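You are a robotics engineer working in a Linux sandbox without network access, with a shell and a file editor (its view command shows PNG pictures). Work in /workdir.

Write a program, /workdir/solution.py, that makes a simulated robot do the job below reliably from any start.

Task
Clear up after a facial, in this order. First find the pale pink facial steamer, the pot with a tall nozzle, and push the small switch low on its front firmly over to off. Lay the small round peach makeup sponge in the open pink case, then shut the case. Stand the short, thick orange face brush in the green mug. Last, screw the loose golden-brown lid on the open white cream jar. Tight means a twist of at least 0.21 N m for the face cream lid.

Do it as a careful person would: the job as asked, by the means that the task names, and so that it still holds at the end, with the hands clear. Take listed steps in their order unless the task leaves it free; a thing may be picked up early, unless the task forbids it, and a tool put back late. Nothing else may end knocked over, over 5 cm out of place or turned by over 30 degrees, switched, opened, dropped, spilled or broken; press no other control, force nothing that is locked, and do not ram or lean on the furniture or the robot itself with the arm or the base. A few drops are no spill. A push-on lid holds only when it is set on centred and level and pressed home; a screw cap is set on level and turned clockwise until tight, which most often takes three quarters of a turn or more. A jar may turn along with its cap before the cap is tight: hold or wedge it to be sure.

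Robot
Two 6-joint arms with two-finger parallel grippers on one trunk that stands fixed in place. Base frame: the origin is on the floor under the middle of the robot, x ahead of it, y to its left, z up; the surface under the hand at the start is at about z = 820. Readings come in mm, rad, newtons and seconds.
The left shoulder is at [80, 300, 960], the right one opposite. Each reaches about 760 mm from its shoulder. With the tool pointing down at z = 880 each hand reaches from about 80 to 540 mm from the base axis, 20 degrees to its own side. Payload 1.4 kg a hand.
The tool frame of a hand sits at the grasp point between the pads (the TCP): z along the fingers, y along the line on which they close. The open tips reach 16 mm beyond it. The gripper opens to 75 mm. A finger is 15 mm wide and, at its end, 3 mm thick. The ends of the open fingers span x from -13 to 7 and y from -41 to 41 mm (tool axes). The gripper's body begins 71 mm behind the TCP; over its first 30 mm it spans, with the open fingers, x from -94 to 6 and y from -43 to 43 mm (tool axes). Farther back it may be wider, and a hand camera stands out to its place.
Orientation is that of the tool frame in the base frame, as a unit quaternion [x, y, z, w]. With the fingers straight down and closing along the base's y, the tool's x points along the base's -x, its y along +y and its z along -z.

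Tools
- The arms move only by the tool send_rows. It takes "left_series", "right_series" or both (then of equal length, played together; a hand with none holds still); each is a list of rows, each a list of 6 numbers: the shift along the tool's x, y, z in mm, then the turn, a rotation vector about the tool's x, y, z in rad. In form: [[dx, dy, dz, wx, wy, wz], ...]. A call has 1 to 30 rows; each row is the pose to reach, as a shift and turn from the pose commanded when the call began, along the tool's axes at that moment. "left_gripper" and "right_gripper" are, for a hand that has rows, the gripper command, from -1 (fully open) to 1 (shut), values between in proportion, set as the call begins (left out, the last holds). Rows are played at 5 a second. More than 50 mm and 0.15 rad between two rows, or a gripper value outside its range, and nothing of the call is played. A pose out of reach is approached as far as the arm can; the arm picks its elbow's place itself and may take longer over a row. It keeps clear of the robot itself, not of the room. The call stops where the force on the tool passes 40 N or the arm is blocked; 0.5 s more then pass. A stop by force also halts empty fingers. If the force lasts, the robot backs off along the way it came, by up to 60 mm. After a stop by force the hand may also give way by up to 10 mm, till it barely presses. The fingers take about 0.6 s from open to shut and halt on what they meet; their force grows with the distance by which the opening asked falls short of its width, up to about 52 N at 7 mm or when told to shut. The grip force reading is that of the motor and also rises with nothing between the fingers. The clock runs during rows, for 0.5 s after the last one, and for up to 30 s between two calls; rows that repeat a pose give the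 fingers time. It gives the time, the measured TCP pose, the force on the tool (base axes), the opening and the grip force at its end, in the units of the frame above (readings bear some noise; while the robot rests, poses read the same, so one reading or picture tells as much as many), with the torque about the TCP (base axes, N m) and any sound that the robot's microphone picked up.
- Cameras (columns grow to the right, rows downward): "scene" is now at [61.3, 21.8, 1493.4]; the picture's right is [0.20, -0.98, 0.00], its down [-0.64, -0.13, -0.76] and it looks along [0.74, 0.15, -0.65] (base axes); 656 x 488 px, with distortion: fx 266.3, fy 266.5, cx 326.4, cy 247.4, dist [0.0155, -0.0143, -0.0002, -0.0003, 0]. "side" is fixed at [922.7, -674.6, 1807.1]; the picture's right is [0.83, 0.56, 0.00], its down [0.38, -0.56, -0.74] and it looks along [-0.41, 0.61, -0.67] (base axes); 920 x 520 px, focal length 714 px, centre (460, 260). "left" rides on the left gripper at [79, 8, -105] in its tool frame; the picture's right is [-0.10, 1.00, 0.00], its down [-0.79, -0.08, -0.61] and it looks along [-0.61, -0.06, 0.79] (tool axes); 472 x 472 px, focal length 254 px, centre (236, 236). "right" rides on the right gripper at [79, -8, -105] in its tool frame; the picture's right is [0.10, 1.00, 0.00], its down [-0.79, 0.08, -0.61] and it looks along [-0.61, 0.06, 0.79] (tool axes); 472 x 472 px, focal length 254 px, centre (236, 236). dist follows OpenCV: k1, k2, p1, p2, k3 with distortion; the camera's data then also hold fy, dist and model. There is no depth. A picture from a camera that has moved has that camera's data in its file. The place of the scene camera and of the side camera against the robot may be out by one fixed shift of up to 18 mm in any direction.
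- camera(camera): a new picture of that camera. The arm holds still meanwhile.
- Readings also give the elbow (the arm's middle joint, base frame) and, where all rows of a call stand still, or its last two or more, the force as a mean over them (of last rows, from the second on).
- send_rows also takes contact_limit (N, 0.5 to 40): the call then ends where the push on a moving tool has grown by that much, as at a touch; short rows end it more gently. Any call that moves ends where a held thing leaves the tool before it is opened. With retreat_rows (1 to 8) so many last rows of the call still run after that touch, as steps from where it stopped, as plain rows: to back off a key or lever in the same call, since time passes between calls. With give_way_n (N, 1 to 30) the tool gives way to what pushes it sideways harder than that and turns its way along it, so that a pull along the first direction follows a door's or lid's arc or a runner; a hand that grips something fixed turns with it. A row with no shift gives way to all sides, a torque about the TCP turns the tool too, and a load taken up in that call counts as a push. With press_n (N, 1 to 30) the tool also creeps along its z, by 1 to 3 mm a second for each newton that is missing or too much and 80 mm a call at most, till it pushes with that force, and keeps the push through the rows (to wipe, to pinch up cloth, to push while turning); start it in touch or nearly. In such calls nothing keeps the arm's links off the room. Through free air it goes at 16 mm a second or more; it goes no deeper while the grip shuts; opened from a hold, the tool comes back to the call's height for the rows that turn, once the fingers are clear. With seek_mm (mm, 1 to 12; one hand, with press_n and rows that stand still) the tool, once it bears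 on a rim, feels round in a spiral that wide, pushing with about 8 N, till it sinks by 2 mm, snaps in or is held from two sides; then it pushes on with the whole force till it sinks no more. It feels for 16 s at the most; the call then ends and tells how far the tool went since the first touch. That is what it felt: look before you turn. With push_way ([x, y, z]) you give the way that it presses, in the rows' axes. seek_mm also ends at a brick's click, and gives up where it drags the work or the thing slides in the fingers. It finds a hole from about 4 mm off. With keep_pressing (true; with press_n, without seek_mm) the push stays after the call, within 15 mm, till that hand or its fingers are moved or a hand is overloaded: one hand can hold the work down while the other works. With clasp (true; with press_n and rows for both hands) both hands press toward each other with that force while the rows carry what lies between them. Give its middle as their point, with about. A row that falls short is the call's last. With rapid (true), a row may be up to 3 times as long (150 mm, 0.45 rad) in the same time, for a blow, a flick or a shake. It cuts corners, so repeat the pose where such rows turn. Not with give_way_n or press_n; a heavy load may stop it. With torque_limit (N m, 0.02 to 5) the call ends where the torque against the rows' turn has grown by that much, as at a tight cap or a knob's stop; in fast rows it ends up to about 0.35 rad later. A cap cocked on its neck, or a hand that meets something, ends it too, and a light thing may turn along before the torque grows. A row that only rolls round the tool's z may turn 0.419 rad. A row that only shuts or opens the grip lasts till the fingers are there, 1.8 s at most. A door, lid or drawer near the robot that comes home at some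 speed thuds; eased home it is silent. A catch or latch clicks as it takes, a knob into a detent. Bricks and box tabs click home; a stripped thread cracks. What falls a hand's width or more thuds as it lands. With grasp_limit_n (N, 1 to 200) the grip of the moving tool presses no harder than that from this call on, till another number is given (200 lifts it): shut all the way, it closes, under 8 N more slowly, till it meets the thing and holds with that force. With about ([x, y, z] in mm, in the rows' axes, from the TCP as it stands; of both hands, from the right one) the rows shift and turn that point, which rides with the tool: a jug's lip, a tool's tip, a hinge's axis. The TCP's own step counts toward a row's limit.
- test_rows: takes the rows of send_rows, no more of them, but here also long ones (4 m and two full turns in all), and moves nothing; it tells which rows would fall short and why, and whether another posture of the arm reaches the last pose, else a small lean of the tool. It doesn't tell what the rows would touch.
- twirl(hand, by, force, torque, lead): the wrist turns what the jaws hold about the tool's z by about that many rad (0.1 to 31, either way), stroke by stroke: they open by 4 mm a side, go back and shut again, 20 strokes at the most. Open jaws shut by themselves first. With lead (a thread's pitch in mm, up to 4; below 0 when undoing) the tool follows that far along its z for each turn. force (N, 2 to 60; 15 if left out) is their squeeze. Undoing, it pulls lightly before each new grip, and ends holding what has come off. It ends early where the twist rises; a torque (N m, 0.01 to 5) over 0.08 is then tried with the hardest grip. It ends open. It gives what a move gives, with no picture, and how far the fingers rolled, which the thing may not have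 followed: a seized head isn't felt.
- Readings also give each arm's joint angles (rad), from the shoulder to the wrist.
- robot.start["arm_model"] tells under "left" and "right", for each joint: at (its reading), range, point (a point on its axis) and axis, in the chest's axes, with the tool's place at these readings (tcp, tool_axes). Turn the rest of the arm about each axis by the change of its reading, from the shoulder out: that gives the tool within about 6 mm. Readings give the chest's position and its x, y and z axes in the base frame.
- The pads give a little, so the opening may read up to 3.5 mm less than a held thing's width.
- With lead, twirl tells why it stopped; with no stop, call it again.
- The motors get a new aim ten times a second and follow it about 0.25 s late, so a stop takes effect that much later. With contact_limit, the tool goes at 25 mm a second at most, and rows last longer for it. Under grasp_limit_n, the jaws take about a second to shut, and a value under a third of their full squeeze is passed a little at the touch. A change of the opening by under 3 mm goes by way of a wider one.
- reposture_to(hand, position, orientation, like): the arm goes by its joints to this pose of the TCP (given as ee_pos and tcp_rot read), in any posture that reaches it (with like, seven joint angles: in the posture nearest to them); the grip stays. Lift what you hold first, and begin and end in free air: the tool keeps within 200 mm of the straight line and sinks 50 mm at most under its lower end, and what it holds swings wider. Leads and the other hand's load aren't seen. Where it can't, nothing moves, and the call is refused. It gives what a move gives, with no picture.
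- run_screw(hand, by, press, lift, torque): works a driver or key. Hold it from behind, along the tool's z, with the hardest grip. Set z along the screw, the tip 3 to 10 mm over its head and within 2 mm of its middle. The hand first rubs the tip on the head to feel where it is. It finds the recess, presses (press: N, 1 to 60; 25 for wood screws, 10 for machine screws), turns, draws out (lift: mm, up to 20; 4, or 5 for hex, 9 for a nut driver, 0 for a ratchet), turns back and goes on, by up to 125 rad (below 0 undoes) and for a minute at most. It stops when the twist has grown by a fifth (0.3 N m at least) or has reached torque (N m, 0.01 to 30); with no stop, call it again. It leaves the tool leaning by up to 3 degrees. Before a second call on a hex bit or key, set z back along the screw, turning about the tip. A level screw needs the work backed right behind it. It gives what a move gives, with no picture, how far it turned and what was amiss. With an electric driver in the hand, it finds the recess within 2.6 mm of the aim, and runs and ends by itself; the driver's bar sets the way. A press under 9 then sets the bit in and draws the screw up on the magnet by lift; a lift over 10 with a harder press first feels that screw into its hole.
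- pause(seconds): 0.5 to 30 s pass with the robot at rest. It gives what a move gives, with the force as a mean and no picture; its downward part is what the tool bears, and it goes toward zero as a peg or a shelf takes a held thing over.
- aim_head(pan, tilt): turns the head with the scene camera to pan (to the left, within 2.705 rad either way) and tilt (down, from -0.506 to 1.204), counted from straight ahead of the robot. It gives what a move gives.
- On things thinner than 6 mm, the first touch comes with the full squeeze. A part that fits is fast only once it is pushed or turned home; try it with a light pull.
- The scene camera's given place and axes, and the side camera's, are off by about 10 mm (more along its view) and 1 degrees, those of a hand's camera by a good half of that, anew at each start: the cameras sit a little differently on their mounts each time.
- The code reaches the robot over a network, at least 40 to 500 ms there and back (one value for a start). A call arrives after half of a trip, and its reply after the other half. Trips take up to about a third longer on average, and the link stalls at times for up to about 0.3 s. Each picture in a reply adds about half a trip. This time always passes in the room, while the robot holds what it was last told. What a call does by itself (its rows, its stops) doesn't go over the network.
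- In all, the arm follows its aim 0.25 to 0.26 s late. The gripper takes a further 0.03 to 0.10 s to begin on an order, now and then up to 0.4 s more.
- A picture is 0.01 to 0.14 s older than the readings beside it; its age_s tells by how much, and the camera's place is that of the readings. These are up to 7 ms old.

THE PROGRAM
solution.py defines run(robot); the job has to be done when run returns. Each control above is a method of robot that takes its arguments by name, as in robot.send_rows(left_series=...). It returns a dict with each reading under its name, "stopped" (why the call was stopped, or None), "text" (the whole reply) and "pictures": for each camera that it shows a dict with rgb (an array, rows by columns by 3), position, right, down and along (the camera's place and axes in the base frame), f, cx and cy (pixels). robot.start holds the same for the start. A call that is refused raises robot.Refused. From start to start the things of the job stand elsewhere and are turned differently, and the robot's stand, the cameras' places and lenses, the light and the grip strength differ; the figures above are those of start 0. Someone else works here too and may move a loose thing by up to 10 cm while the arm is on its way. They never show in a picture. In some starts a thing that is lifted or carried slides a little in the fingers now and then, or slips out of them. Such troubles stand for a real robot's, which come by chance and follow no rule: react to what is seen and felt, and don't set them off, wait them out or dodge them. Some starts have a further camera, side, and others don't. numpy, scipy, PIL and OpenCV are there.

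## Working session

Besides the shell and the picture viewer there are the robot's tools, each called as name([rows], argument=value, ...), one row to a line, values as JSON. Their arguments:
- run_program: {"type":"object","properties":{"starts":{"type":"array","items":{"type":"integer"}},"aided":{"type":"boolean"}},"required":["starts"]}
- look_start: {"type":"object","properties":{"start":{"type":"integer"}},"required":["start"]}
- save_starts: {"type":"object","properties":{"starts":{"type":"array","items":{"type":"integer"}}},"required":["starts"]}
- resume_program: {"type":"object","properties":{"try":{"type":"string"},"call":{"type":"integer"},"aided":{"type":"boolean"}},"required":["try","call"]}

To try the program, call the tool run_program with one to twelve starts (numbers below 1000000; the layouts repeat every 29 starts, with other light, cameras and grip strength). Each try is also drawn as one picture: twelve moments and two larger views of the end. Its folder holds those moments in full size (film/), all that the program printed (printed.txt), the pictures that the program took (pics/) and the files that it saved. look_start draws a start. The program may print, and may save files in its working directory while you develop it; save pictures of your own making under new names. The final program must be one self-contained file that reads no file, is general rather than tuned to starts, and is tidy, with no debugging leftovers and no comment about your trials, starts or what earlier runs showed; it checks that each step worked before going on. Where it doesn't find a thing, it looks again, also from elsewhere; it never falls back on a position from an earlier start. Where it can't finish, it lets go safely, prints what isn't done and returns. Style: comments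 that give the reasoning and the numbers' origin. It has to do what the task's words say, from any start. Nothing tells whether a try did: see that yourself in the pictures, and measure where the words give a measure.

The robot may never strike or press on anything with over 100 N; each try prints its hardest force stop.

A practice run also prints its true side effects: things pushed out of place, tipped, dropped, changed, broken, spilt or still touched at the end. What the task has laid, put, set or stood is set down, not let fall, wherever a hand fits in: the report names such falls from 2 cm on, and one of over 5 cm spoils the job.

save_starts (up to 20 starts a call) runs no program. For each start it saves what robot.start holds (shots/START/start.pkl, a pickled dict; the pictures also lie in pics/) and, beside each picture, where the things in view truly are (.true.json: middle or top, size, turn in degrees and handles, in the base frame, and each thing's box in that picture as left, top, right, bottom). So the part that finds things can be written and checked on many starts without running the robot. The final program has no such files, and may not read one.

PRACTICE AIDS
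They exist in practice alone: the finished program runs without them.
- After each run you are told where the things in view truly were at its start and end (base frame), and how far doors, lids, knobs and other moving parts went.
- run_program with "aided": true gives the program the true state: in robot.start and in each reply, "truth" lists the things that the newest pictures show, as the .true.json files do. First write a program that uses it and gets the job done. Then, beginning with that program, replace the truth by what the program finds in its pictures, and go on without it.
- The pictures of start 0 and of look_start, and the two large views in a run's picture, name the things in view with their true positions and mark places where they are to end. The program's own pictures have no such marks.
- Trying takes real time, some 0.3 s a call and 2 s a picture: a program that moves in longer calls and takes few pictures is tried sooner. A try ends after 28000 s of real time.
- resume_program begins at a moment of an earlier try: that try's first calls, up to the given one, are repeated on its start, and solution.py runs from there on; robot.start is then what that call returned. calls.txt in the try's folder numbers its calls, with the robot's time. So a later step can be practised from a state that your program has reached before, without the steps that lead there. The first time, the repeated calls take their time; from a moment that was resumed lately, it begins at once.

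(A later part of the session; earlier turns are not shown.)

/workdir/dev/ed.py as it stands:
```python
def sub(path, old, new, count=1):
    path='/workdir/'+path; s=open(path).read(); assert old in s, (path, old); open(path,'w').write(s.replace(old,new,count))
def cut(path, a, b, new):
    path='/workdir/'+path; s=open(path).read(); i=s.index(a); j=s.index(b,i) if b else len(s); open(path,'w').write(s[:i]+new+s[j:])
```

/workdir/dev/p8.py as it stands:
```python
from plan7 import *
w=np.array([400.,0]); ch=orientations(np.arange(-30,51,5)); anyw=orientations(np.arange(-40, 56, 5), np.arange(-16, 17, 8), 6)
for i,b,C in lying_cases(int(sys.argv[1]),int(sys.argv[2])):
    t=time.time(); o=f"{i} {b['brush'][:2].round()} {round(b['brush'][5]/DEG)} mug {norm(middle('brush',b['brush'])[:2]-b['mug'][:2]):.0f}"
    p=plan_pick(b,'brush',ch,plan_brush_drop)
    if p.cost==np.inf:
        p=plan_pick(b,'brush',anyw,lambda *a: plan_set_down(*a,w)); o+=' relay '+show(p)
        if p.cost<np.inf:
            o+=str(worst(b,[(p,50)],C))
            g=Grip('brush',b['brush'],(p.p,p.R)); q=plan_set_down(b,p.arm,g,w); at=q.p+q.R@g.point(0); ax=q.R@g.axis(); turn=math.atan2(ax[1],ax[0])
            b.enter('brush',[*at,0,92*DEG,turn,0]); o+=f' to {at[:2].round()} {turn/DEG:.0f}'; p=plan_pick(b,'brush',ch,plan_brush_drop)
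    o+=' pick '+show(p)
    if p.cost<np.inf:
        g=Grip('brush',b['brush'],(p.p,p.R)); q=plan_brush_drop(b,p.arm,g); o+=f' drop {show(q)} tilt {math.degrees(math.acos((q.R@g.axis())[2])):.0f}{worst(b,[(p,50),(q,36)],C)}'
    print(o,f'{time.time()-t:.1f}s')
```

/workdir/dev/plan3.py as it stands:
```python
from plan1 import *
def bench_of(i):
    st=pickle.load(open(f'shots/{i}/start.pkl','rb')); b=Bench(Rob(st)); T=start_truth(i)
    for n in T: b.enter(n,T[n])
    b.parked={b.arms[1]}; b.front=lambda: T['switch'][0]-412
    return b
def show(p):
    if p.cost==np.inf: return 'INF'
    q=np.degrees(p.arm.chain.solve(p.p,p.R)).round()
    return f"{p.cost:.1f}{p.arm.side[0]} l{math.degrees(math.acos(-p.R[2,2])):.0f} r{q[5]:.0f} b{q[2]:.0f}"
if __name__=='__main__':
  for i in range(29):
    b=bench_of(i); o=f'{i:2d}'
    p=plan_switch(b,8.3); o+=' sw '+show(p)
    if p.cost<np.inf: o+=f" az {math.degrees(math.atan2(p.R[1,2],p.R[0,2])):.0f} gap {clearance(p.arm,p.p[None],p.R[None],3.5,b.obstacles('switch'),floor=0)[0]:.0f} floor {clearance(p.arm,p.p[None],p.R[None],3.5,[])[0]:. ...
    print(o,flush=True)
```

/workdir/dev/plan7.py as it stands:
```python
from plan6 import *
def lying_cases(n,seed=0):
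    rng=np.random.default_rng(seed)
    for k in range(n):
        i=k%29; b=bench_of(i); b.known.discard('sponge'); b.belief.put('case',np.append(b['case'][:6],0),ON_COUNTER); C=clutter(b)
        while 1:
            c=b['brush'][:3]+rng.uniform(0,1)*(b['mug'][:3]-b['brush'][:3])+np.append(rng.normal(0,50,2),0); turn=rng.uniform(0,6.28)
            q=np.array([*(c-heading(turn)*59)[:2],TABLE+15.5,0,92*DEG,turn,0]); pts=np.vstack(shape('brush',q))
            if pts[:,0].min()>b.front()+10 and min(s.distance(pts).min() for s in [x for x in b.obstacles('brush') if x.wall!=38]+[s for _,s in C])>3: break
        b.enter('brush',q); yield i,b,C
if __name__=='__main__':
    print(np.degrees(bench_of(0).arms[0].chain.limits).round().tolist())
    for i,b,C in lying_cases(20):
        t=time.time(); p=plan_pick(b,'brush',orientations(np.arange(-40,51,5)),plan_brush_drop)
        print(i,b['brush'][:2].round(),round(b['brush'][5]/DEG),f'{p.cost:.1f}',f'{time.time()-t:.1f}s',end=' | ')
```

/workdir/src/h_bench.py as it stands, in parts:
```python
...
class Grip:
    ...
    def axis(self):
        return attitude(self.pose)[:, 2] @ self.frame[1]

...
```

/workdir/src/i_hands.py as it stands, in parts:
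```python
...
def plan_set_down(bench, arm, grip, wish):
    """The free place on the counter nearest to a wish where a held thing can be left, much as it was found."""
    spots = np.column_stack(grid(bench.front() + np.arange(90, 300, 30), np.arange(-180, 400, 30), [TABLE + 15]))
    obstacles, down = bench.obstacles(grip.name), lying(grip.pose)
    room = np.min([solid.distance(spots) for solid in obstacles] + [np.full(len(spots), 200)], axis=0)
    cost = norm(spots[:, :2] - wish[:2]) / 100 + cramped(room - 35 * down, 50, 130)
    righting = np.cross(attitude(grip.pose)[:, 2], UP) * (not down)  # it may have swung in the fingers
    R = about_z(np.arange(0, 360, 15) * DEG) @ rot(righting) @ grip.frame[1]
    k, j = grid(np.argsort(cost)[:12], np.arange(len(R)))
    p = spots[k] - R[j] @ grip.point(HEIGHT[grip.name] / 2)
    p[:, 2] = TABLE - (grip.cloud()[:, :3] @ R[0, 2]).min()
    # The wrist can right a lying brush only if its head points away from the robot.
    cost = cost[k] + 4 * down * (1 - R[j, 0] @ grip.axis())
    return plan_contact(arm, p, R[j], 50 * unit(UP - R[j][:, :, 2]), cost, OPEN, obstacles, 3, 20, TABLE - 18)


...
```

```bash
cd /workdir && cat src/d_find.py src/e_belief.py
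```

```text
# ------------------------------------------------------------------------------------------- matching outlines

LAYERED = ("jar", "switch")  # their first parts show against the later ones; other things show as one patch
# How far a fit may stray from its first guess.  Height and tilt are left some freedom because the camera's own
# pose is not yet exact.
FREEDOM = np.array([30, 30, 8, 0.03, 0.03, 0.3, 0.08])
FAR_EDGE = 790.0  # no hand gets at a loose thing farther ahead than this
NUDGE = np.array([0.1, 0.1, 0.1, 0.002, 0.002, 0.002, 0.002])


def hulls(view, name, pose):
    return [cv2.convexHull(view.project(part).astype(np.float32))[:, 0] for part in shape(name, pose)]


def silhouette(view, name, pose, corner, size):
    patch = np.zeros(size[::-1], np.float32)
    for index, hull in list(enumerate(hulls(view, name, pose)))[::-1]:
        paint(patch, hull - corner, float(name != "switch" or index > 0))  # the white rocker is a hole in its box
    return patch


class Sighting:
    """Points on a thing's expected outline, each with the nearest fitting edge in the picture."""

    def __init__(self, view, name, pose, hidden, colour, reach):
        self.view, self.name, self.pose, self.overlap = view, name, pose, 0.0
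        self.trace(hidden)
        self.weight = np.zeros(len(self.pixels))
        if len(self.pixels):
            self.snap(colour, reach)

    def trace(self, hidden):
        parts = [self.view.project(part).astype(np.float32) for part in shape(self.name, self.pose)]
        rings = [cv2.convexHull(part, returnPoints=False).ravel() for part in parts]
        first, rows = 0, []
        for index, (part, ring) in enumerate(zip(parts, rings)):
            side = part[np.roll(ring, -1)] - part[ring]
            run = np.append(0, np.cumsum(norm(side)))
            at = np.arange(0.5, run[-1], max(1.5, run[-1] / 90))
            k = np.searchsorted(run, at) - 1
            share = (at - run[k]) / (run[k + 1] - run[k])
            pixels = part[ring[k]] + share[:, None] * side[k]
            keep = self.view.shows(pixels, hidden)
            for other in range(index if self.name in LAYERED else len(parts)):
                if other != index:
                    hull = parts[other][rings[other]]
                    keep &= np.array([cv2.pointPolygonTest(hull, p.tolist(), True) < -0.7 for p in pixels], bool)
            sign = np.full(len(k), -1 if self.name == "switch" and index == 0 else 1)
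            outward = unit(side[k][:, ::-1] * [1, -1]) * sign[:, None]
            rows.append(np.column_stack([first + ring[k], first + np.roll(ring, -1)[k], share, pixels, outward])[keep])
            first += len(part)
        rows = np.vstack(rows)
        self.ends, self.share = rows[:, :2].astype(int), rows[:, 2:3]
        self.pixels, self.normals = rows[:, 3:5], rows[:, 5:]

    def snap(self, colour, reach):
        """Move each point along its normal to the sharpest edge that has the thing's colour on its inner side."""
        steps = np.arange(-reach - 3, reach + 3.1, 0.5)
        lines = self.pixels[:, None] + steps[:, None] * self.normals[:, None]
        aside = self.normals[:, None, ::-1] * [1, -1]
        profile = sum(sample(self.view.contrast, lines + k * aside) for k in (-1, 0, 1)) / 3
        slope = norm(profile[:, 6:-4] - profile[:, 4:-6])
        peak = (slope[:, 1:-1] >= slope[:, :-2]) & (slope[:, 1:-1] > slope[:, 2:])
        along = sample(colour, lines)
        inner, outer = (along[:, :-12] + along[:, 3:-9]) / 2, along[:, 12:]
        fits = inner if self.name == "jar" else np.clip(inner - outer, 0, 1)  # the jar is as grey as the counter
        score = peak * slope[:, 1:-1] * fits * np.exp(-0.5 * (steps[6:-6] / reach) ** 2)
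        rows, best = np.arange(len(score)), score.argmax(1)
        shift = steps[best + 6] + 0.5 * summit(*(slope[rows, best + k] for k in range(3)))
        self.pixels = self.pixels + shift[:, None] * self.normals
        self.weight = np.clip(score[rows, best] / 0.02 - 0.3, 0, 1)  # the counter's mottling stays under 0.01

    def points(self, pose):
        corners = np.vstack(shape(self.name, pose))
        return corners[self.ends[:, 0]] * (1 - self.share) + corners[self.ends[:, 1]] * self.share

    def misses(self, pose, eye=None):
        return ((self.view.project(self.points(pose), eye) - self.pixels) * self.normals).sum(-1)

    def slopes(self, pose, eye=None):
        base = self.misses(pose, eye)
        return np.column_stack([(self.misses(pose + d, eye) - base) / d.sum() for d in np.diag(NUDGE)])

    def trust(self, misses, scale=0.7):
        return self.weight / (1 + (misses / scale) ** 2) ** 2

    def settle(self, guess, freedom, scale):
        J = self.slopes(self.pose) * freedom
        for _ in range(3):
            misses = self.misses(self.pose)
            w = self.trust(misses, scale)
            step = np.linalg.solve(J.T @ (J * w[:, None]) + np.eye(7),
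                                   -J.T @ (w * misses) - (self.pose - guess) / freedom)
            self.pose = self.pose + step * freedom

    @property
    def support(self):
        """The share of the visible outline that lies on edges."""
        return (self.weight * (abs(self.misses(self.pose)) < 1.0)).mean() if len(self.weight) >= 12 else 0.0


def fit(view, name, guess, hidden, colour, freedom=FREEDOM):
    pose = guess
    for reach in (2, 2, 1.5) if name == "jar" else (7, 4, 2.5, 2):
        sighting = Sighting(view, name, pose, hidden, colour, reach)
        if sighting.weight.sum() < 8:
            return None
        sighting.settle(guess, freedom, reach / 2)
        pose = sighting.pose
    sighting.overlap = sighting.support if name == "jar" else slide(view, name, pose, hidden, colour, 0)[0]
    return sighting


def middle(name, pose):
    return place([0, 0, HEIGHT[name] / 2], pose)


def slide(view, name, pose, hidden, colour, reach):
    """Slide a thing's silhouette over the picture to where it best covers its colour: the overlap and the pose."""
    ring = np.vstack(hulls(view, name, pose))
    corner = np.floor(ring.min(0)).astype(int) - 5
    size = np.ceil(ring.max(0)).astype(int) + 6 - corner
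    if size.max() > 700:
        return 0.0, pose
    patch = silhouette(view, name, pose, corner, size)
    around = grown(patch, 4)
    window = tuple(map(int, size + 2 * reach))
    shift = np.float32([[1, 0, reach - corner[0]], [0, 1, reach - corner[1]]])
    seen = cv2.warpAffine((hidden == 0).astype(np.float32), shift, window)
    found = cv2.warpAffine(colour, shift, window) * seen
    both, expected, present = (cv2.matchTemplate(a, b, cv2.TM_CCORR) for a, b in
                               ((found, patch), (seen, patch), (found, around)))
    overlap = 2 * both / (np.maximum(expected, 0.3 * patch.sum()) + present + 5)
    row, column = np.unravel_index(overlap.argmax(), overlap.shape)
    centre = middle(name, pose)
    moved = pose.copy()
    moved[:3] += view.cast(view.project(centre) + [column - reach, row - reach], centre[2]) - centre
    return float(overlap.max()), moved


def patches(view, name, near, radius, colour):
    """Poses at which patches of a thing's colour and of about its size lie."""
    _, _, stats, centres = cv2.connectedComponentsWithStats((colour > 0.5).astype(np.uint8))
    found = []
    for area, pixel in zip(stats[1:, cv2.CC_STAT_AREA], centres[1:]):
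        if area < 25:
            continue
        pose, centre = near.copy(), np.vstack(shape(name, near)).mean(0)
        pose[:3] += view.cast(pixel, centre[2]) - centre
        if norm(pose[:2] - near[:2]) < radius:
            ratio = area / (1 + max(map(cv2.contourArea, hulls(view, name, pose))))
            if 0.15 < ratio < 8:
                found.append((abs(math.log(ratio)), pose))
    return [pose for _, pose in sorted(found, key=lambda item: item[0])[:12]]


def rims(view, near, radius, hidden, colour):
    """Poses at which the jar's outlines lie on edges: it has no colour to be found by."""
    gx, gy = (cv2.Sobel(view.contrast[..., 0], cv2.CV_32F, *d) / 8 * (hidden == 0) for d in ((1, 0), (0, 1)))
    slope, found = np.dstack([gx, gy]), []
    tile = 50.0  # within this much the outline keeps its form
    count = math.ceil(radius / tile - 0.5)
    for offset in np.column_stack(grid(*[np.arange(-count, count + 1) * tile] * 2)):
        pose = near + np.append(offset, np.zeros(5))
        shown = view.shows(view.project(middle("jar", pose)), view.blind * 0)
        if norm(offset) > radius + tile / 2 or not shown or not plausible(view, "jar", pose):
            continue
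        outline = Sighting(view, "jar", pose, view.blind * 0, colour, 1)
        if len(outline.ends) < 20:
            continue
        step = np.clip(norm(pose[:3] - view.eye[0]) / view.focal[0], 1.0, 2.5)
        shifts = np.column_stack(grid(*[np.arange(-tile / 2, tile / 2, step)] * 2, [0.0]))
        pixels, normals = view.project(outline.points(pose)[::2] + shifts[:, None]), outline.normals[::2]
        g = sample(slope, pixels)
        across, along = abs((g * normals).sum(-1)), abs((g * normals[:, ::-1] * [1, -1]).sum(-1))
        score = np.clip((across - 1.5 * along) / 0.02, -0.3, 1).mean(1)
        score *= sample(colour, pixels - 3 * normals).mean(1) ** 2
        for _ in range(3):  # its nested rings also match one another
            best = shifts[score.argmax()]
            found.append((score.max(), pose + np.append(best, np.zeros(4))))
            score[norm(shifts - best) < 3] = 0
    return [pose for _, pose in sorted(found, key=lambda item: -item[0])[:5]]


def attitudes(name, pose):
    """The ways in which a thing can have come to rest at a place."""
    turns = np.arange(0, 360, 15) * DEG
    if name == "case":
        return [np.array([*pose[:5], turn, pose[6]]) for turn in turns]
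    if name == "brush":
        centre = middle(name, pose)
        return [standing(*centre[:2])] + [
            np.array([*(centre - heading(turn) * HEIGHT[name] / 2)[:2], TABLE + 15.5, 0, 92 * DEG, turn, 0])
            for turn in turns]
    return [pose]


def plausible(view, name, pose):
    """Whether a thing can be at a pose: a loose one lies within reach, the switch sits on the pale pink pot."""
    if name != "switch":
        return pose[0] < FAR_EDGE
    pot = np.zeros_like(view.blind)
    paint(pot, cv2.convexHull(view.project(place(POT, pose)).astype(np.float32))[:, 0])
    pot = pot > view.blind
    return view.colour("pot")[pot].sum() > 0.2 * pot.sum()


def merit(sighting):
    """From 0 to 2.  A lying brush can look like a standing one, which is the likelier."""
    return sighting.overlap + sighting.support - 0.1 * lying(sighting.pose) if sighting else 0.0


def find(view, name, near, radius, hidden, turned=False, freedom=FREEDOM, support=0.4):
    """The best sighting of a thing within a radius of a pose, or None.  With `turned` any attitude is tried."""
    colour = view.colour(name) * (hidden == 0)
    if name == "jar":
        guesses = rims(view, near, radius, hidden, colour)
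    else:
        seeds = [near] + patches(view, name, near, radius, colour)
        seeds = [pose for seed in seeds for pose in (attitudes(name, seed) if turned else [seed])]
        slid = sorted((slide(view, name, pose, hidden, colour, 25) for pose in seeds), key=lambda item: -item[0])
        slid = [(overlap, pose) for overlap, pose in slid if overlap > 0.4 and plausible(view, name, pose)]
        best = slid[:4 if turned else 2] + [item for item in slid if not lying(item[1])][:1]
        guesses = [pose for overlap, pose in best if overlap > slid[0][0] - 0.1]
    sightings = [fit(view, name, guess, hidden, colour, freedom) for guess in guesses]
    sightings = [s for s in sightings if s and s.overlap > 0.55 and s.support > support
                 and norm((middle(name, s.pose) - middle(name, near))[:2]) < radius]
    return max(sightings, key=merit, default=None)


def counter_edge(view, eye):
    """How far ahead the counter begins: where the picture, followed toward the robot, first turns darker."""
    x, y = np.meshgrid(np.arange(480, 200, -3), np.arange(-100, 450, 10))
    profile = np.median(sample(view.light, view.project(np.stack([x, y, np.full(x.shape, TABLE)], -1), eye)), axis=0)
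    return x[0, 4 + np.argmax(profile[4:] < 0.92 * profile[:-4])]


# The outline of one finger as its camera sees it, in the tool frame with the jaws shut; fitted to pictures.
FINGER = np.array([[5, 31, -66], [7, 6.6, -12.5], [7, 1.5, 16], [7, 0, 16], [-4, 0, 15], [-41, 0, -30], [-80, 0, -66]])
PALM = np.array([[12, -90, -59], [12, 90, -59], [50, 90, -110], [50, -90, -110]])


def finger(width, side):
    return (FINGER + [0, width / 2, 0]) * [1, side, 1]


def fingertip(view, mount, width, side):
    """Where a fingertip is in the picture, to within 30 px of where the mount puts it; None if it is unclear."""
    outline = view.project(finger(width, side), mount)
    corner = np.round(outline[2]).astype(int) - [14, 8]
    fine = np.ones((128, 116), np.float32)
    paint(fine, (outline - corner + 0.5) * 4 - 0.5, 0)
    template = blur(cv2.resize(fine, (29, 32), interpolation=cv2.INTER_AREA), 0.9)
    x, y = corner - 30
    light = view.rgb[y:y + 92, x:x + 89].max(-1)
    match = cv2.matchTemplate(np.minimum(light, np.median(light[:60])), template, cv2.TM_CCOEFF_NORMED)
    row, column = np.add(np.unravel_index(match[1:-1, 1:-1].argmax(), (59, 59)), 1)
    shift = [column + summit(*match[row, column - 1:column + 2]), row + summit(*match[row - 1:row + 2, column])]
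    return outline[2] + shift - 30 if match[row, column] > 0.93 else None
# ------------------------------------------------------------------------------------------------------ belief

ON_COUNTER = np.array([40, 40, 0.4, 0.004, 0.004, 0.5, 0.03])  # the spread of a pose that was just found
SHOVED = np.array([60, 60, 0, 0, 0, 0.6, 0])  # what another person's hand can do to it


class Belief:
    """A Kalman filter over named blocks of numbers: the things' poses and the errors of arms and cameras."""

    def __init__(self):
        self.slots, self.mean, self.covariance = {}, np.zeros(0), np.zeros((0, 0))

    def __contains__(self, name):
        return name in self.slots

    def __getitem__(self, name):
        return self.mean[self.slots[name]]

    def spread(self, name):
        return np.sqrt(np.diag(self.covariance)[self.slots[name]])

    def put(self, name, value, spread):
        if name not in self:
            self.slots[name] = len(self.mean) + np.arange(len(value))
            self.mean, self.covariance = np.pad(self.mean, (0, len(value))), np.pad(self.covariance, (0, len(value)))
        self.fade(name, 0, spread)
        self.mean[self.slots[name]] = value

    def fade(self, name, keep, spread):
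        """Shrink a block toward zero by the factor `keep`, and add fresh uncertainty."""
        slot, factor = self.slots[name], np.ones(len(self.mean))
        factor[slot] = keep
        self.mean, self.covariance = self.mean * factor, self.covariance * np.outer(factor, factor)
        self.covariance[slot, slot] += np.square(spread) + 1e-12

    def solve(self, slopes, misses, loose=()):
        """Weigh misses of unit variance against the belief: the new mean and covariance, and the surprise."""
        root = np.linalg.cholesky(self.covariance + 1e-12 * np.eye(len(self.mean)))
        for name in loose:
            root = np.hstack([root, np.eye(len(root))[:, self.slots[name]] * SHOVED])
        A = slopes @ root
        inverse = np.linalg.inv(np.eye(A.shape[1]) + A.T @ A)
        z = -inverse @ A.T @ misses
        return self.mean + root @ z, root @ inverse @ root.T, z @ z + norm(misses + A @ z) ** 2

    def measure(self, name, misses_of):
        """Learn from misses (in units of their noise) that depend on one block alone."""
        value, misses = self[name], misses_of(self[name])
        slopes = np.zeros((len(misses), len(self.mean)))
        slopes[:, self.slots[name]] = np.column_stack([misses_of(value + d) - misses
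                                                       for d in 1e-4 * np.eye(len(value))]) / 1e-4
        self.mean, self.covariance, _ = self.solve(slopes, misses)

    def linearise(self, at, camera, eye_of, sightings):
        errors = at[self.slots[camera]]
        eye, others = eye_of(errors), [eye_of(errors + d) for d in 1e-4 * np.eye(len(errors))]
        rows = []
        for s in sightings:
            pose = at[self.slots[s.name]]
            points, misses, slopes = s.points(pose), s.misses(pose, eye), np.zeros((len(s.pixels), len(at)))
            pixels = np.array([s.view.project(points, other) for other in others]) - s.view.project(points, eye)
            slopes[:, self.slots[camera]] = (pixels * s.normals).sum(-1).T / 1e-4
            slopes[:, self.slots[s.name]] = s.slopes(pose, eye)
            # Neighbouring edge points err together: an outline counts as ten points, each good to 0.3 px and
            # 0.3 mm, and as a whole it may look 0.3 px too fat or thin.
            noise = math.hypot(0.3, 0.3 * s.view.focal[0] / norm(points.mean(0) - eye[0]))
            weight = s.trust(s.misses(s.pose))
            weight = np.sqrt(weight * min(1, 10 / weight.sum())) / noise
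            row = np.column_stack([slopes, misses + slopes @ (self.mean - at)]) * weight[:, None]
            share = 1 - 1 / math.sqrt(1 + (0.3 * norm(weight)) ** 2)
            rows.append(row - share * np.outer(unit(weight), unit(weight) @ row))
        rows = np.vstack(rows)
        return rows[:, :-1], rows[:, -1]

    def absorb(self, camera, eye_of, sightings, sure):
        """Learn from one picture's sightings, and return those that were believed.

        One that does not agree with the rest means that its thing was moved, if it is among the `sure` ones.
        """
        if not sightings:
            return []
        at, moved = self.mean.copy(), []
        for s in sightings:
            at[self.slots[s.name]] = s.pose
        system = self.linearise(at, camera, eye_of, sightings)
        while len(moved) < len(sightings):
            surprise, name = min((self.solve(*system, moved + [s.name])[2], s.name)
                                 for s in sightings if s.name not in moved)
            if self.solve(*system, moved)[2] - surprise < 20:  # chance gives about 3
                break
            if name not in sure:
                return self.absorb(camera, eye_of, [s for s in sightings if s.name != name], sure)
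            moved.append(name)
        system = self.linearise(self.solve(*system, moved)[0], camera, eye_of, sightings)
        self.mean, self.covariance, _ = self.solve(*system, moved)
        return sightings
```

```bash
cd /workdir && cat src/f_arm.py; cat dev/plan4.py; cat dev/wrap.py
```

```text
# -------------------------------------------------------------------------------------------------------- arms

# An arm's errors: each joint's fixed offset, each joint's play, the give of three joints under the arm's weight,
# a shift of the whole arm, and the shift and turn of the camera on its mount.
OFFSET, PLAY, GIVE, SHIFT, MOUNT = slice(0, 6), slice(6, 12), slice(12, 15), slice(15, 18), slice(18, 24)
PLAY_SPREAD = np.array([0.1, 0.1, 0.1, 0.2, 0.25, 0.3]) * DEG
ARM_SPREAD = np.concatenate([np.array([1, 1, 1, 2, 2, 2]) * DEG, PLAY_SPREAD, [0.5 * DEG] * 3, [2] * 3, [5] * 3,
                             [0.5 * DEG] * 3])
# Each joint is a spring to its aim, with dry friction that grows with its load.  The springs (N m a radian) were
# measured by pressing on the counter, the lead that an aim needs to move its joint by small steps to and fro.
STIFFNESS = np.array([80.0, 80, 80, 10, 10, 10])
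STICTION, LOAD_STICTION = np.array([0.14, 0.07, 0.1, 0.1, 0.18, 0.18]) * DEG, np.array([0.45, 0.18, 0.28]) * DEG
BLOCKED = np.array([12.7, 12.7, 12.7, 2.1, 2.1, 2.1])  # N m; at a tenth more the robot ends a call as blocked
RINGING = 20 * DEG  # with a straighter elbow the hand swings by up to 25 mm, and the readings do not show it
TIP = np.array([0.0, 0.0, 16.0])


class Arm:
    """One arm.  Its callers speak of true poses; readings and commands are converted here."""

    def __init__(self, robot, side, belief):
        self.robot, self.side, self.belief = robot, side, belief
        self.chain = Chain(robot.start["arm_model"][side], np.array(robot.start["chest position"]))
        self.heard, self.sag, self.surveyed, self.adrift = "", np.zeros(6), set(), False
        self.read(robot.start)
        position, axes = camera_pose(robot.start["pictures"][side])
        self.mount = self.reading[1].T @ (position - self.reading[0]), self.reading[1].T @ axes
        self.aim, self.q_at_picture, self.tips_seen, self.tints, self.held = self.q, self.q, 0, [], None
        belief.put(side, np.zeros(len(ARM_SPREAD)), ARM_SPREAD)

    def read(self, reply):
        self.reading = (np.array(reply[self.side + "_ee_pos"], float),
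                        Rotation.from_quat(reply[self.side + "_tcp_rot"]).as_matrix())
        self.q = self.chain.solve(*self.reading)
        self.width, self.force = reply[self.side + "_width"], np.array(reply[self.side + "_wrist_force"])
        self.torque, self.joints = np.array(reply[self.side + "_ft_torque"]), reply[self.side + "_joint angles"]
        self.heard += str(reply.get("heard") or "")

    @staticmethod
    def levers(q):
        """How hard the arm's weight bears on the shoulder, the elbow and the wrist's pitch."""
        upper, fore, hand = math.cos(q[1]), math.cos(q[1] - q[2]), math.sin(q[1] - q[2] - q[3])
        return np.array([upper + 0.6 * fore + 0.3 * hand, fore + 0.5 * hand, hand])

    def bias(self, q, errors):
        """True joint angles less read ones."""
        return errors[OFFSET] + errors[PLAY] + np.pad(errors[GIVE] * self.levers(q), (1, 2))

    def friction(self, q):
        return STICTION + np.pad(LOAD_STICTION * abs(self.levers(q)), (1, 2))

    def angles(self):
        return self.q + self.bias(self.q, self.belief[self.side])

    def pose(self, errors=None):
        errors = self.belief[self.side] if errors is None else errors
        p, R = self.chain.pose(self.q + self.bias(self.q, errors))
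        return p + errors[SHIFT], R

    def mounted(self, errors):
        return self.mount[0] + errors[MOUNT][:3], rot(errors[MOUNT][3:]) @ self.mount[1]

    def eye(self, errors, pose=None):
        (p, R), (position, axes) = pose or self.pose(errors), self.mounted(errors)
        return p + R @ position, R @ axes

    def view(self, reply=None):
        """A picture from the hand's camera.  The first ones with open jaws also tell how the camera is mounted."""
        view = View((reply or self.robot.camera(camera=self.side))["pictures"][self.side])
        keep = np.ones(len(ARM_SPREAD))
        keep[PLAY] = np.exp(-0.1 - abs(self.q - self.q_at_picture) / 0.3)  # play changes as a joint travels
        self.belief.fade(self.side, keep, ARM_SPREAD * np.sqrt(1 - keep ** 2))
        self.q_at_picture = self.q
        if self.tips_seen < 3 and self.width > 70:
            tips = [fingertip(view, self.mounted(self.belief[self.side]), self.width, side) for side in (-1, 1)]
            if all(tip is not None for tip in tips):
                model = [finger(self.width, side)[2] for side in (-1, 1)]
                self.belief.measure(self.side, lambda e: (view.project(model, self.mounted(e)) - tips).ravel() / 0.8)
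                self.tips_seen += 1
        errors = self.belief[self.side]
        for outline in (finger(self.width, -1), finger(self.width, 1), PALM):
            paint(view.blind, view.project(outline, self.mounted(errors)))
        view.blind, view.eye = grown(view.blind, 4 if self.tips_seen else 15), self.eye(errors)
        view.balance(self.tints)
        return view

    def margins(self, p, R):
        """How far true poses keep the elbow from ringing, and the joints from their stops."""
        q = self.chain.solve(p, R) - self.bias(self.q, self.belief[self.side])
        return q[..., 2] - RINGING, self.chain.slack(q)

    def reaches(self, p, R):
        bend, slack = self.margins(p, R)
        return (bend > 0) & (slack > 2 * DEG)

    def play(self, poses, width=None, push=None, at=TIP):
        """Move through true poses, a row each.

        Each joint's aim leads by its friction.  With `push` it leads also by as much as bends the joint's spring
        till the tool's point `at` exerts that force (one vector, or one for each row).
        """
        errors, aims = self.belief[self.side], []
        goals = [self.chain.solve(p - errors[SHIFT], R) for p, R in poses]
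        goals = [q - self.bias(q, errors) for q in goals]
        if push is None:
            last, lead = self.q, np.clip((self.aim - self.q - self.sag) / self.friction(self.q), -1, 1)
        else:
            last, lead = goals[0], np.zeros(6)
        for goal, force in zip(goals, np.broadcast_to(0.0 if push is None else push, (len(goals), 3))):
            moves = abs(goal - last) > 0.06 * DEG
            last, lead = np.where(moves, goal, last), np.where(moves, np.sign(goal - last), lead)
            torques = self.chain.torques(goal, at, force)
            torques /= max(1, (abs(torques) / BLOCKED).max())
            aims.append(goal + self.sag * (push is None) + lead * self.friction(goal) + torques / STIFFNESS)
        self.send(aims + aims[-1:] * 2, width)  # two rows at rest let the arm catch up before it is read
        if push is None:  # what friction does not explain is sag, and the next move makes it good
            gap, band = self.aim - self.q, self.friction(self.q)
            self.sag = np.clip(np.clip(0.7 * self.sag, gap - band, gap + band), -0.8 * DEG, 0.8 * DEG)

    def send(self, aims, width=None, **options):
        """Send joint aims as rows, which count from the last aim."""
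        if width is not None:
            options[self.side + "_gripper"] = float(np.clip(1 - width / 37.5, -1, 1))
        rows = [self.aim]
        for aim in np.clip(aims, *(self.chain.limits + [0.5 * DEG, -0.5 * DEG]).T):
            p, R = self.chain.pose(np.linspace(rows[-1], aim, 9))
            count = math.ceil(max(8 * strides(p, R, 44, 0.13).max(), 1))  # a row may have 50 mm and 0.15 rad
            rows += list(np.linspace(rows[-1], aim, count + 1)[1:])
        for first in range(0, len(rows) - 1, 24):  # 24 rows turn by under half a turn
            p, R = self.chain.pose(rows[first:first + 25])
            series = np.hstack([(p[1:] - p[0]) @ R[0], rotvec(R[0].T @ R[1:])]).tolist()
            reply = self.robot.send_rows(**{self.side + "_series": series}, **options)
            self.read(reply)
            mishap = reply["stopped"] or ("out of reach" in reply["text"] and "the hand could not get there")
            self.aim, self.adrift = (self.q, True) if mishap else (rows[first + len(series)], self.adrift)
            if self.held and (self.width < self.held.least or "left the tool" in str(mishap)):
                name, self.held = self.held.name, None
                raise Lost(name)
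            if mishap:
                raise Trouble(mishap)

    def rebase(self):
        """After a stop the aim that rows count from is only roughly known; a move to a given pose makes it exact."""
        if self.adrift:
            p, R = self.chain.pose(self.aim)
            self.read(self.robot.reposture_to(hand=self.side, position=p.tolist(), like=self.joints,
                                              orientation=Rotation.from_matrix(R).as_quat().tolist()))
            self.adrift = False

    def line(self, p, R=None, step=20.0, **options):
        self.play(between(self.pose(), (p, self.pose()[1] if R is None else R), step), **options)

    def shift(self, by, **options):
        self.line(self.pose()[0] + by, **options)

    def settle(self, p, R, tolerance=1.0, step=12.0):
        """Go straight to a pose and correct till the readings agree; friction leaves a move 2 to 8 mm short."""
        for tries in range(5):
            self.line(p, R, step)
            now, axes = self.pose()
            if norm(now - p) < tolerance and norm(rotvec(axes @ R.T)) < tolerance * DEG:
                break
            if tries and norm(now - p) > 12:
                raise Trouble("the hand met something")

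    def jaws(self, width, **options):
        self.send([self.aim] * 4, width, **options)

    def follow(self, corners, pace=1.0, **options):
        """Move through joint angles, starting and ending gently."""
        q = polyline(corners, 0.01)
        p, R = self.chain.pose(q)
        rows = np.append(0, np.cumsum(strides(p, R, 36, 0.11))) / pace
        count = math.ceil(rows[-1]) + 3
        speed = np.minimum(1, np.minimum(np.arange(count) + 1, count - np.arange(count)) / 3)
        picked = np.minimum(np.searchsorted(rows, np.cumsum(speed) / speed.sum() * rows[-1]), len(q) - 1)
        self.play(list(zip(p[picked] + self.belief[self.side][SHIFT], R[picked])), **options)


def strides(p, R, length, angle):
    """The steps between successive poses, in units of a length or an angle, whichever gives more."""
    return np.maximum(norm(np.diff(p, axis=0)) / length, norm(rotvec(R[1:] @ R[:-1].transpose(0, 2, 1))) / angle)


def between(start, end, step):
    """Evenly spaced poses from one (left out) to another."""
    (p0, R0), (p, R) = start, end
    turn = rotvec(R @ R0.T)
    count = math.ceil(max(norm(p - p0) / step, norm(turn) / 0.1, 1))
    return [(p0 + t * (p - p0), rot(t * turn) @ R0) for t in np.arange(1, count + 1) / count]


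def polyline(corners, step):
    legs = [np.linspace(a, b, math.ceil(abs(b - a).max() / step) + 1, endpoint=False)
            for a, b in zip(corners, corners[1:])]
    return np.vstack(legs + [corners[-1]])
from plan3 import *
def sponge_plans(b):
    level=orientations(np.arange(0,56,5)); w=np.array([400,0.]); plans=[]
    p=plan_pick(b,'sponge',level,plan_sponge_drop); o=' direct '+show(p)
    if p.cost>4.5:
        p=plan_pick(b,'sponge',orientations(np.arange(-40, 56, 5), np.arange(-16, 17, 8), 6),lambda *a: plan_set_down(*a,w)); o+=' relay '+show(p)
        if p.cost<np.inf:
            g=Grip('sponge',b['sponge'],(p.p,p.R)); q=plan_set_down(b,p.arm,g,w); at=q.p+q.R@g.point(0); b.enter('sponge',standing(*at[:2])); plans+=[(p,72),(q,72)]
            p=plan_pick(b,'sponge',level,plan_sponge_drop); o+=f' at {at[:2].round()} then '+show(p)
    if p.cost<np.inf:
        g=Grip('sponge',b['sponge'],(p.p,p.R)); q=plan_sponge_drop(b,p.arm,g); plans+=[(p,72),(q,58)]
        o+=f" drop {show(q)} h{(q.p+q.R@g.point(14))[2]-TABLE:.0f} tilt {math.degrees(math.acos((q.R@g.axis())[2].clip(-1,1))):.0f}"
    return o,plans
if __name__=='__main__':
  for i in (map(int,sys.argv[1:]) if sys.argv[1:] else range(29)):
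    b=bench_of(i); t=time.time()
    o=f"{i:2d} case {b['case'][:2].round()} {math.degrees(b['case'][5]):.0f}"+sponge_plans(b)[0]
    b.known.discard('sponge'); o+=' shut '+show(plan_shut(b))
    print(o,f'{time.time()-t:.0f}s',flush=True)

# ==== development wrapper
import pickle, time as _time, traceback
np.set_printoptions(suppress=True, precision=1, linewidth=220)
_out = open('out.txt', 'w')
def note(*a): print(*[str(x).replace('\n', ' | ') for x in a], file=_out, flush=True)
class _Log:
    def __init__(s, robot):
        s.r = robot; s.items = [('start', {}, robot.start)]; s.start = robot.start; s.Refused = robot.Refused; s.n = 0
    def __getattr__(s, name):
        f = getattr(s.r, name)
        def g(**k):
            out = f(**k); s.n += 1; s.items.append((name, k, out))
            extra = {a: b for a, b in out.items() if 'sound' in a or 'heard' in a or 'reach' in a or 'short' in a}
            if out.get('stopped') or extra: note(f'#{s.n}', name, 'STOPPED', out.get('stopped'), extra)
            return out
        return g
_looks = []
_absorb, _learn, _find, _look = Belief.absorb, Bench.learn, find, Bench.look
_found = []
def find(view, name, *a, **k):
    s = _find(view, name, *a, **k)
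    if s: s.sup0 = s.support
    _found.append((name, s, view.eye)); return s
def _learn2(self, view, camera, eye_of, wanted, lost):
    before = {n: self[n] for n in self.known}
    seen = _learn(self, view, camera, eye_of, wanted, lost)
    _looks.append(dict(n=self.robot.n, tints=sum([a.tints[:-1] for a in self.arms if a.side == camera], []), camera=camera, eye=view.eye, blind=np.packbits(view.blind), found=[(n, s and s.pose, s and (s.overlap, s.sup0), e, s and s.pixels[s.weight > .3]) for n, s, e in _found], belief={n: self[n] for n in self.known}))
    txt = ' '.join(f"{n}:{s.overlap:.2f}/{s.sup0:.2f}" + (f"/{norm(self[n][:3] - before[n][:3]):.1f}" if n in before else '') if s else f"{n}:-" for n, s, e in _found); _found.clear()
    note(f'#{self.robot.n} look', camera, wanted if camera != 'scene' else '', txt)
    for a in self.arms:
        if a.held and a.side == camera: note('    held', a.held.point(HOLDS[a.held.name].height), np.degrees(np.arcsin(a.held.axis()[:2])), 'w', a.width)
    return seen
Bench.learn = _learn2
def _absorb2(self, camera, eye_of, sightings, sure):
    before = {s.name: (self[s.name].copy(), self.spread(s.name)[:2].max()) for s in sightings}
    m = _absorb(self, camera, eye_of, sightings, sure)
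    if len(m) < len(sightings): note('    DROPPED', [s.name for s in sightings if s not in m])
    far = [n for n, (p, sp) in before.items() if norm(self[n][:2] - p[:2]) > max(12, 3 * sp)]
    if far: note('    MOVED', far)
    return m
Belief.absorb = _absorb2
_travel = Bench.travel
def _travel2(self, arm, p, R, width=None):
    note(f'#{self.robot.n} travel', arm.side, p, 'q', np.degrees(arm.chain.solve(p, R)).round(), 'lean', round(math.degrees(math.acos(-R[2, 2])))); return _travel(self, arm, p, R, width)
Bench.travel = _travel2
_settle = Arm.settle
def _settle2(self, p, R, *a, **k):
    n = self.robot.n; r = _settle(self, p, R, *a, **k); q, A = self.pose()
    note(f'#{self.robot.n} settle {self.robot.n - n}x', p, 'err', q - p, np.degrees(rotvec(A @ R.T)), 'F', self.force); return r
Arm.settle = _settle2
def truth_of(robot, *names):
    for nm, k, r in robot.items[::-1]:
        if 'truth' in r:
            T = {t['name']: t for t in r['truth'] if 'centre' in t}
            return [(T[k]['centre'], T[k].get('yaw'), T[k].get('tilt')) if k in T else None for k in names]
_play = Arm.play
def _play2(self, poses, width=None, push=None, at=TIP):
    _play(self, poses, width, push, at)
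    if push is not None and not self.held:
        T = [t for nm, k, r in self.robot.items[-1:] for t in r.get('truth', []) if t['name'] == 'steamer switch']
        note(f'#{self.robot.n} push', np.reshape(push, (-1, 3))[-1], 'lag', self.pose()[0] - poses[-1][0], 'tip', self.pose()[0] + self.pose()[1] @ TIP, T and (T[0]['pivot'], T[0]['now']))
    if self.held and self.held.name == 'lid' and len(poses) and (push is not None or (self.pose()[0] + self.pose()[1] @ self.held.point(0))[2] < TABLE + 49):
        p, R = self.pose(); T = truth_of(self.robot, 'face cream lid', 'face cream jar'); r = self.robot.items[-1][2]
        note(f'#{self.robot.n} lid', None if push is None else -np.ravel(push)[-1], p + R @ self.held.point(0), 'F', np.array(r.get(self.side + '_mean force', self.force)), 'Tz', self.torque[2], 'w', self.width, 'gap', np.degrees(self.aim - self.q).round(2).tolist(), T and [t and (*map(int, t[0]), int(t[1]), t[2]) for t in T], T and all(T) and round((T[0][1] - T[1][1]) % 360))
Arm.play = _play2
_attempt, _back_off = attempt, back_off
def attempt(bench, step):
    note('=====', step.__name__, f'#{bench.robot.n}'); return _attempt(bench, step)
def back_off(bench, trouble):
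    note('!!!!!', f'#{bench.robot.n}', repr(trouble), [f.name for f in traceback.extract_tb(trouble.__traceback__)][1:]); print('!', bench.robot.n, str(trouble)[:50]); return _back_off(bench, trouble)
def _noted(f):
    def g(*a, **k):
        r = f(*a, **k); note('   ', f.__name__, '->', r); return r
    return g
tighten, sponge_inside, brush_inside = map(_noted, (tighten, sponge_inside, brush_inside))
def _wrap(main):
    def run(robot):
        robot = _Log(robot)
        try: main(robot)
        except Exception: note(traceback.format_exc()[-900:]); print(traceback.format_exc()[-200:])
        finally:
            note('cpu', _time.process_time())
            pickle.dump((robot.items, _looks), open('log.pkl', 'wb'))
    return run
```

```bash
cd /workdir/dev && sed -i 's/^w=np.array(\[400.,0\])/w=np.array([float(sys.argv[3]),float(sys.argv[4])])/' p8.py && (timeout 550 python3 p8.py 24 0 350 260 > /tmp/a.txt & timeout 550 python3 p8.py 24 0 380 330 > /tmp/b.txt; wait); cat /tmp/a.txt; echo; grep -c 'pick INF' /tmp/a.txt /tmp/b.txt
```

```text
/tmp/a.txt:0
/tmp/b.txt:0Traceback (most recent call last):
  File "/workdir/dev/p8.py", line 3, in <module>
    for i,b,C in lying_cases(int(sys.argv[1]),int(sys.argv[2])):
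                 ~~~~~~~~~~~^^^^^^^^^^^^^^^^^^^^^^^^^^^^^^^^^^^
  File "/workdir/dev/plan7.py", line 5, in lying_cases
    i=k%29; b=bench_of(i); b.known.discard('sponge'); b.belief.put('case',np.append(b['case'][:6],0),ON_COUNTER); C=clutter(b)
              ~~~~~~~~^^^
  File "/workdir/dev/plan3.py", line 3, in bench_of
    st=pickle.load(open(f'shots/{i}/start.pkl','rb')); b=Bench(Rob(st)); T=start_truth(i)
                   ~~~~^^^^^^^^^^^^^^^^^^^^^^^^^^^^^
FileNotFoundError: [Errno 2] No such file or directory: 'shots/0/start.pkl'
Traceback (most recent call last):
  File "/workdir/dev/p8.py", line 3, in <module>
    for i,b,C in lying_cases(int(sys.argv[1]),int(sys.argv[2])):
                 ~~~~~~~~~~~^^^^^^^^^^^^^^^^^^^^^^^^^^^^^^^^^^^
  File "/workdir/dev/plan7.py", line 5, in lying_cases
    i=k%29; b=bench_of(i); b.known.discard('sponge'); b.belief.put('case',np.append(b['case'][:6],0),ON_COUNTER); C=clutter(b)
              ~~~~~~~~^^^
  File "/workdir/dev/plan3.py", line 3, in bench_of
    st=pickle.load(open(f'shots/{i}/start.pkl','rb')); b=Bench(Rob(st)); T=start_truth(i)
                   ~~~~^^^^^^^^^^^^^^^^^^^^^^^^^^^^^
FileNotFoundError: [Errno 2] No such file or directory: 'shots/0/start.pkl'
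```

```bash
cd /workdir && (timeout 550 python3 dev/p8.py 24 0 350 260 > /tmp/a.txt & timeout 550 python3 dev/p8.py 24 0 380 330 > /tmp/b.txt; wait); cat /tmp/a.txt; echo; grep -c 'pick INF' /tmp/a.txt /tmp/b.txt
```

```text
0 [443. 462.] 6 mug 70 relay INF pick INF 1.2s
1 [411. 266.] 1 mug 121 relay 3.7l l50 r7 b129 to [576. 239.] 1 pick INF 2.8s
2 [396. 319.] 63 mug 101 relay 3.1l l35 r65 b107 to [526. 357.] 3 pick INF 3.1s
3 [394. 390.] 353 mug 140 relay 0.8l l20 r-25 b99 to [297. 322.] 8 pick 3.3l l15 r3 b66 drop 2.9l l75 r1 b124 tilt 3 2.7s
4 [500. 258.] 140 mug 138 relay 4.2l l5 r-31 b64 to [317. 195.] 50 pick INF 3.0s
5 [548. 209.] 112 mug 267 pick 5.7l l10 r101 b69 drop 3.4l l75 r0 b131 tilt 7 0.6s
6 [541. 465.] 122 mug 135 relay 3.6l l26 r104 b43 to [346. 298.] 2 pick 7.2l l5 r-0 b61 drop 7.0l l75 r-2 b145 tilt 12 2.3s
7 [516. 315.] 86 mug 126 relay 3.8l l25 r82 b60 to [346. 304.] -4 pick 8.7l l5 r0 b61 drop 7.4l l75 r-2 b136 tilt 13 2.7s
8 [569. 347.] 54 mug 100 relay 3.4l l50 r44 b75 to [577. 261.] 9 pick INF 1.8s
9 [481. 349.] 19 mug 200 relay 2.0l l30 r9 b68 to [346. 356.] 4 pick 7.5l l5 r-8 b59 drop 7.3l l75 r-1 b126 tilt 13 3.9s
10 [567. 449.] 209 mug 105 pick 9.3l l50 r14 b118 drop 9.0l l30 r115 b56 tilt 12 0.2s
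11 [299. 411.] 334 mug 126 relay 0.6l l35 r-50 b129 to [296. 266.] 4 pick 5.0l l10 r4 b73 drop 4.4l l75 r-1 b136 tilt 8 2.5s
12 [423. 429.] 264 mug 94 pick 4.9l l15 r-91 b98 drop 3.9l l70 r-0 b129 tilt 8 0.5s
13 [547. 506.] 262 mug 82 pick 6.6l l10 r-105 b57 drop 3.7l l75 r2 b130 tilt 7 0.3s
14 [453. 491.] 311 mug 92 relay 1.6l l9 r-61 b51(10, 'folded glasses') to [296. 274.] -4 pick 4.4l l15 r4 b65 drop 4.0l l70 r2 b141 tilt 8 2.5s
15 [356. 574.] 350 mug 38 relay INF pick INF 1.3s
16 [465. 388.] 263 mug 153 relay 4.5l l9 r-101 b88 to [496. 277.] -7 pick INF 5.5s
17 [389. 442.] 6 mug 88 relay INF pick INF 1.3s
18 [448. 393.] 211 mug 100 pick 7.8l l50 r22 b145 drop 7.3l l30 r-98 b86 tilt 12 0.3s
19 [423. 310.] 104 mug 136 relay 2.6l l20 r100 b89 to [496. 301.] -1 pick INF 4.1s
20 [476. 379.] 345 mug 112 relay 3.2l l19 r-15 b35 to [346. 240.] 0 pick 7.0l l5 r8 b59 drop 6.8l l75 r-0 b135 tilt 12 1.6s
21 [572. 257.] 305 mug 354 relay 1.5l l45 r-39 b52 to [346. 355.] 5 pick 9.0l l5 r-8 b59 drop 8.8l l73 r-0 b104 tilt 15 2.6s
22 [429. 338.] 15 mug 148 relay 2.2l l30 r10 b86 to [496. 299.] 0 pick INF 4.1s
23 [408. 356.] 4 mug 154 relay 0.6l l25 r-2 b84 to [346. 266.] 4 pick 7.5l l5 r4 b61 drop 7.3l l75 r1 b127 tilt 13 2.5s

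/tmp/a.txt:10
/tmp/b.txt:10
```

```bash
cd /workdir && python3 - <<'P'
import sys; sys.path.insert(0,'dev')
from ed import *
sub('src/i_hands.py','''    # The wrist can right a lying brush only if its head points away from the robot.
    cost = cost[k] + 4 * down * (1 - R[j, 0] @ grip.axis())''','''    # The wrist can best right a lying brush that lies across the arm's way.
    cost = cost[k] + 4 * down * abs(R[j, 0] @ grip.axis())''')
P
(timeout 550 python3 dev/p8.py 24 0 400 0 > /tmp/a.txt & timeout 550 python3 dev/p8.py 24 0 420 260 > /tmp/b.txt; wait); cat /tmp/a.txt; echo; grep -c 'pick INF' /tmp/a.txt /tmp/b.txt
```

```text
0 [443. 462.] 6 mug 70 relay INF pick INF 1.1s
1 [411. 266.] 1 mug 121 relay 2.5l l50 r7 b129 to [454. -61.] -89 pick INF 2.4s
2 [396. 319.] 63 mug 101 relay 5.2l l31 r64 b96 to [582. 239.] -87 pick INF 3.6s
3 [394. 390.] 353 mug 140 relay 3.1l l25 r-20 b105 to [362. -31.] -97 pick INF 3.9s
4 [500. 258.] 140 mug 138 relay 5.0l l5 r-31 b64 to [360. 181.] 95 pick INF 3.0s
5 [548. 209.] 112 mug 267 pick 5.7l l10 r101 b69 drop 3.4l l75 r0 b131 tilt 7 0.7s
6 [541. 465.] 122 mug 135 relay 4.5l l9 r-78 b48 to [407. 241.] 92 pick INF 2.7s
7 [516. 315.] 86 mug 126 relay 6.7l l5 r-98 b57 to [401. 241.] 86 pick INF 2.8s
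8 [569. 347.] 54 mug 100 relay 3.9l l50 r44 b75 to [536. -92.] -81 pick INF 1.6s
9 [481. 349.] 19 mug 200 relay 2.6l l50 r9 b115 to [551.  -1.] -86 pick INF 3.0s
10 [567. 449.] 209 mug 105 pick 9.3l l50 r14 b118 drop 9.0l l30 r115 b56 tilt 12 0.2s
11 [299. 411.] 334 mug 126 relay 2.4l l40 r-51 b132 to [531.  29.] -86 pick INF 4.1s
12 [423. 429.] 264 mug 94 pick 4.9l l15 r-91 b98 drop 3.9l l70 r-0 b129 tilt 8 0.5s
13 [547. 506.] 262 mug 82 pick 6.6l l10 r-105 b57 drop 3.7l l75 r2 b130 tilt 7 0.3s
14 [453. 491.] 311 mug 92 relay 4.2l l9 r-61 b51(10, 'folded glasses') to [359. 299.] -94 pick 2.7l l25 r-51 b88 drop 2.1l l65 r3 b137 tilt 5 3.0s
15 [356. 574.] 350 mug 38 relay INF pick INF 1.3s
16 [465. 388.] 263 mug 153 relay 2.7l l15 r79 b81 to [398. -89.] 83 pick 2.9l l25 r107 b82 drop 1.6l l65 r-0 b113 tilt 4 4.7s
17 [389. 442.] 6 mug 88 relay INF pick INF 1.3s
18 [448. 393.] 211 mug 100 pick 7.8l l50 r22 b145 drop 7.3l l30 r-98 b86 tilt 12 0.3s
19 [423. 310.] 104 mug 136 relay 2.5l l20 r100 b89 to [406.  29.] -91 pick INF 4.2s
20 [476. 379.] 345 mug 112 relay 5.0l l19 r-15 b35 to [405. 299.] -90 pick 1.7l l25 r-56 b74 drop 1.0l l65 r-0 b128 tilt 2 2.2s
21 [572. 257.] 305 mug 354 relay 1.6l l35 r-47 b57 to [400. -31.] -85 pick INF 2.7s
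22 [429. 338.] 15 mug 148 relay 1.3l l30 r10 b86 to [404.  -1.] -90 pick INF 2.9s
23 [408. 356.] 4 mug 154 relay 3.1l l15 r-2 b69 to [401. 329.] -86 pick 2.0l l25 r-60 b79 drop 1.7l l65 r1 b120 tilt 4 5.4s

/tmp/a.txt:15
/tmp/b.txt:13
```

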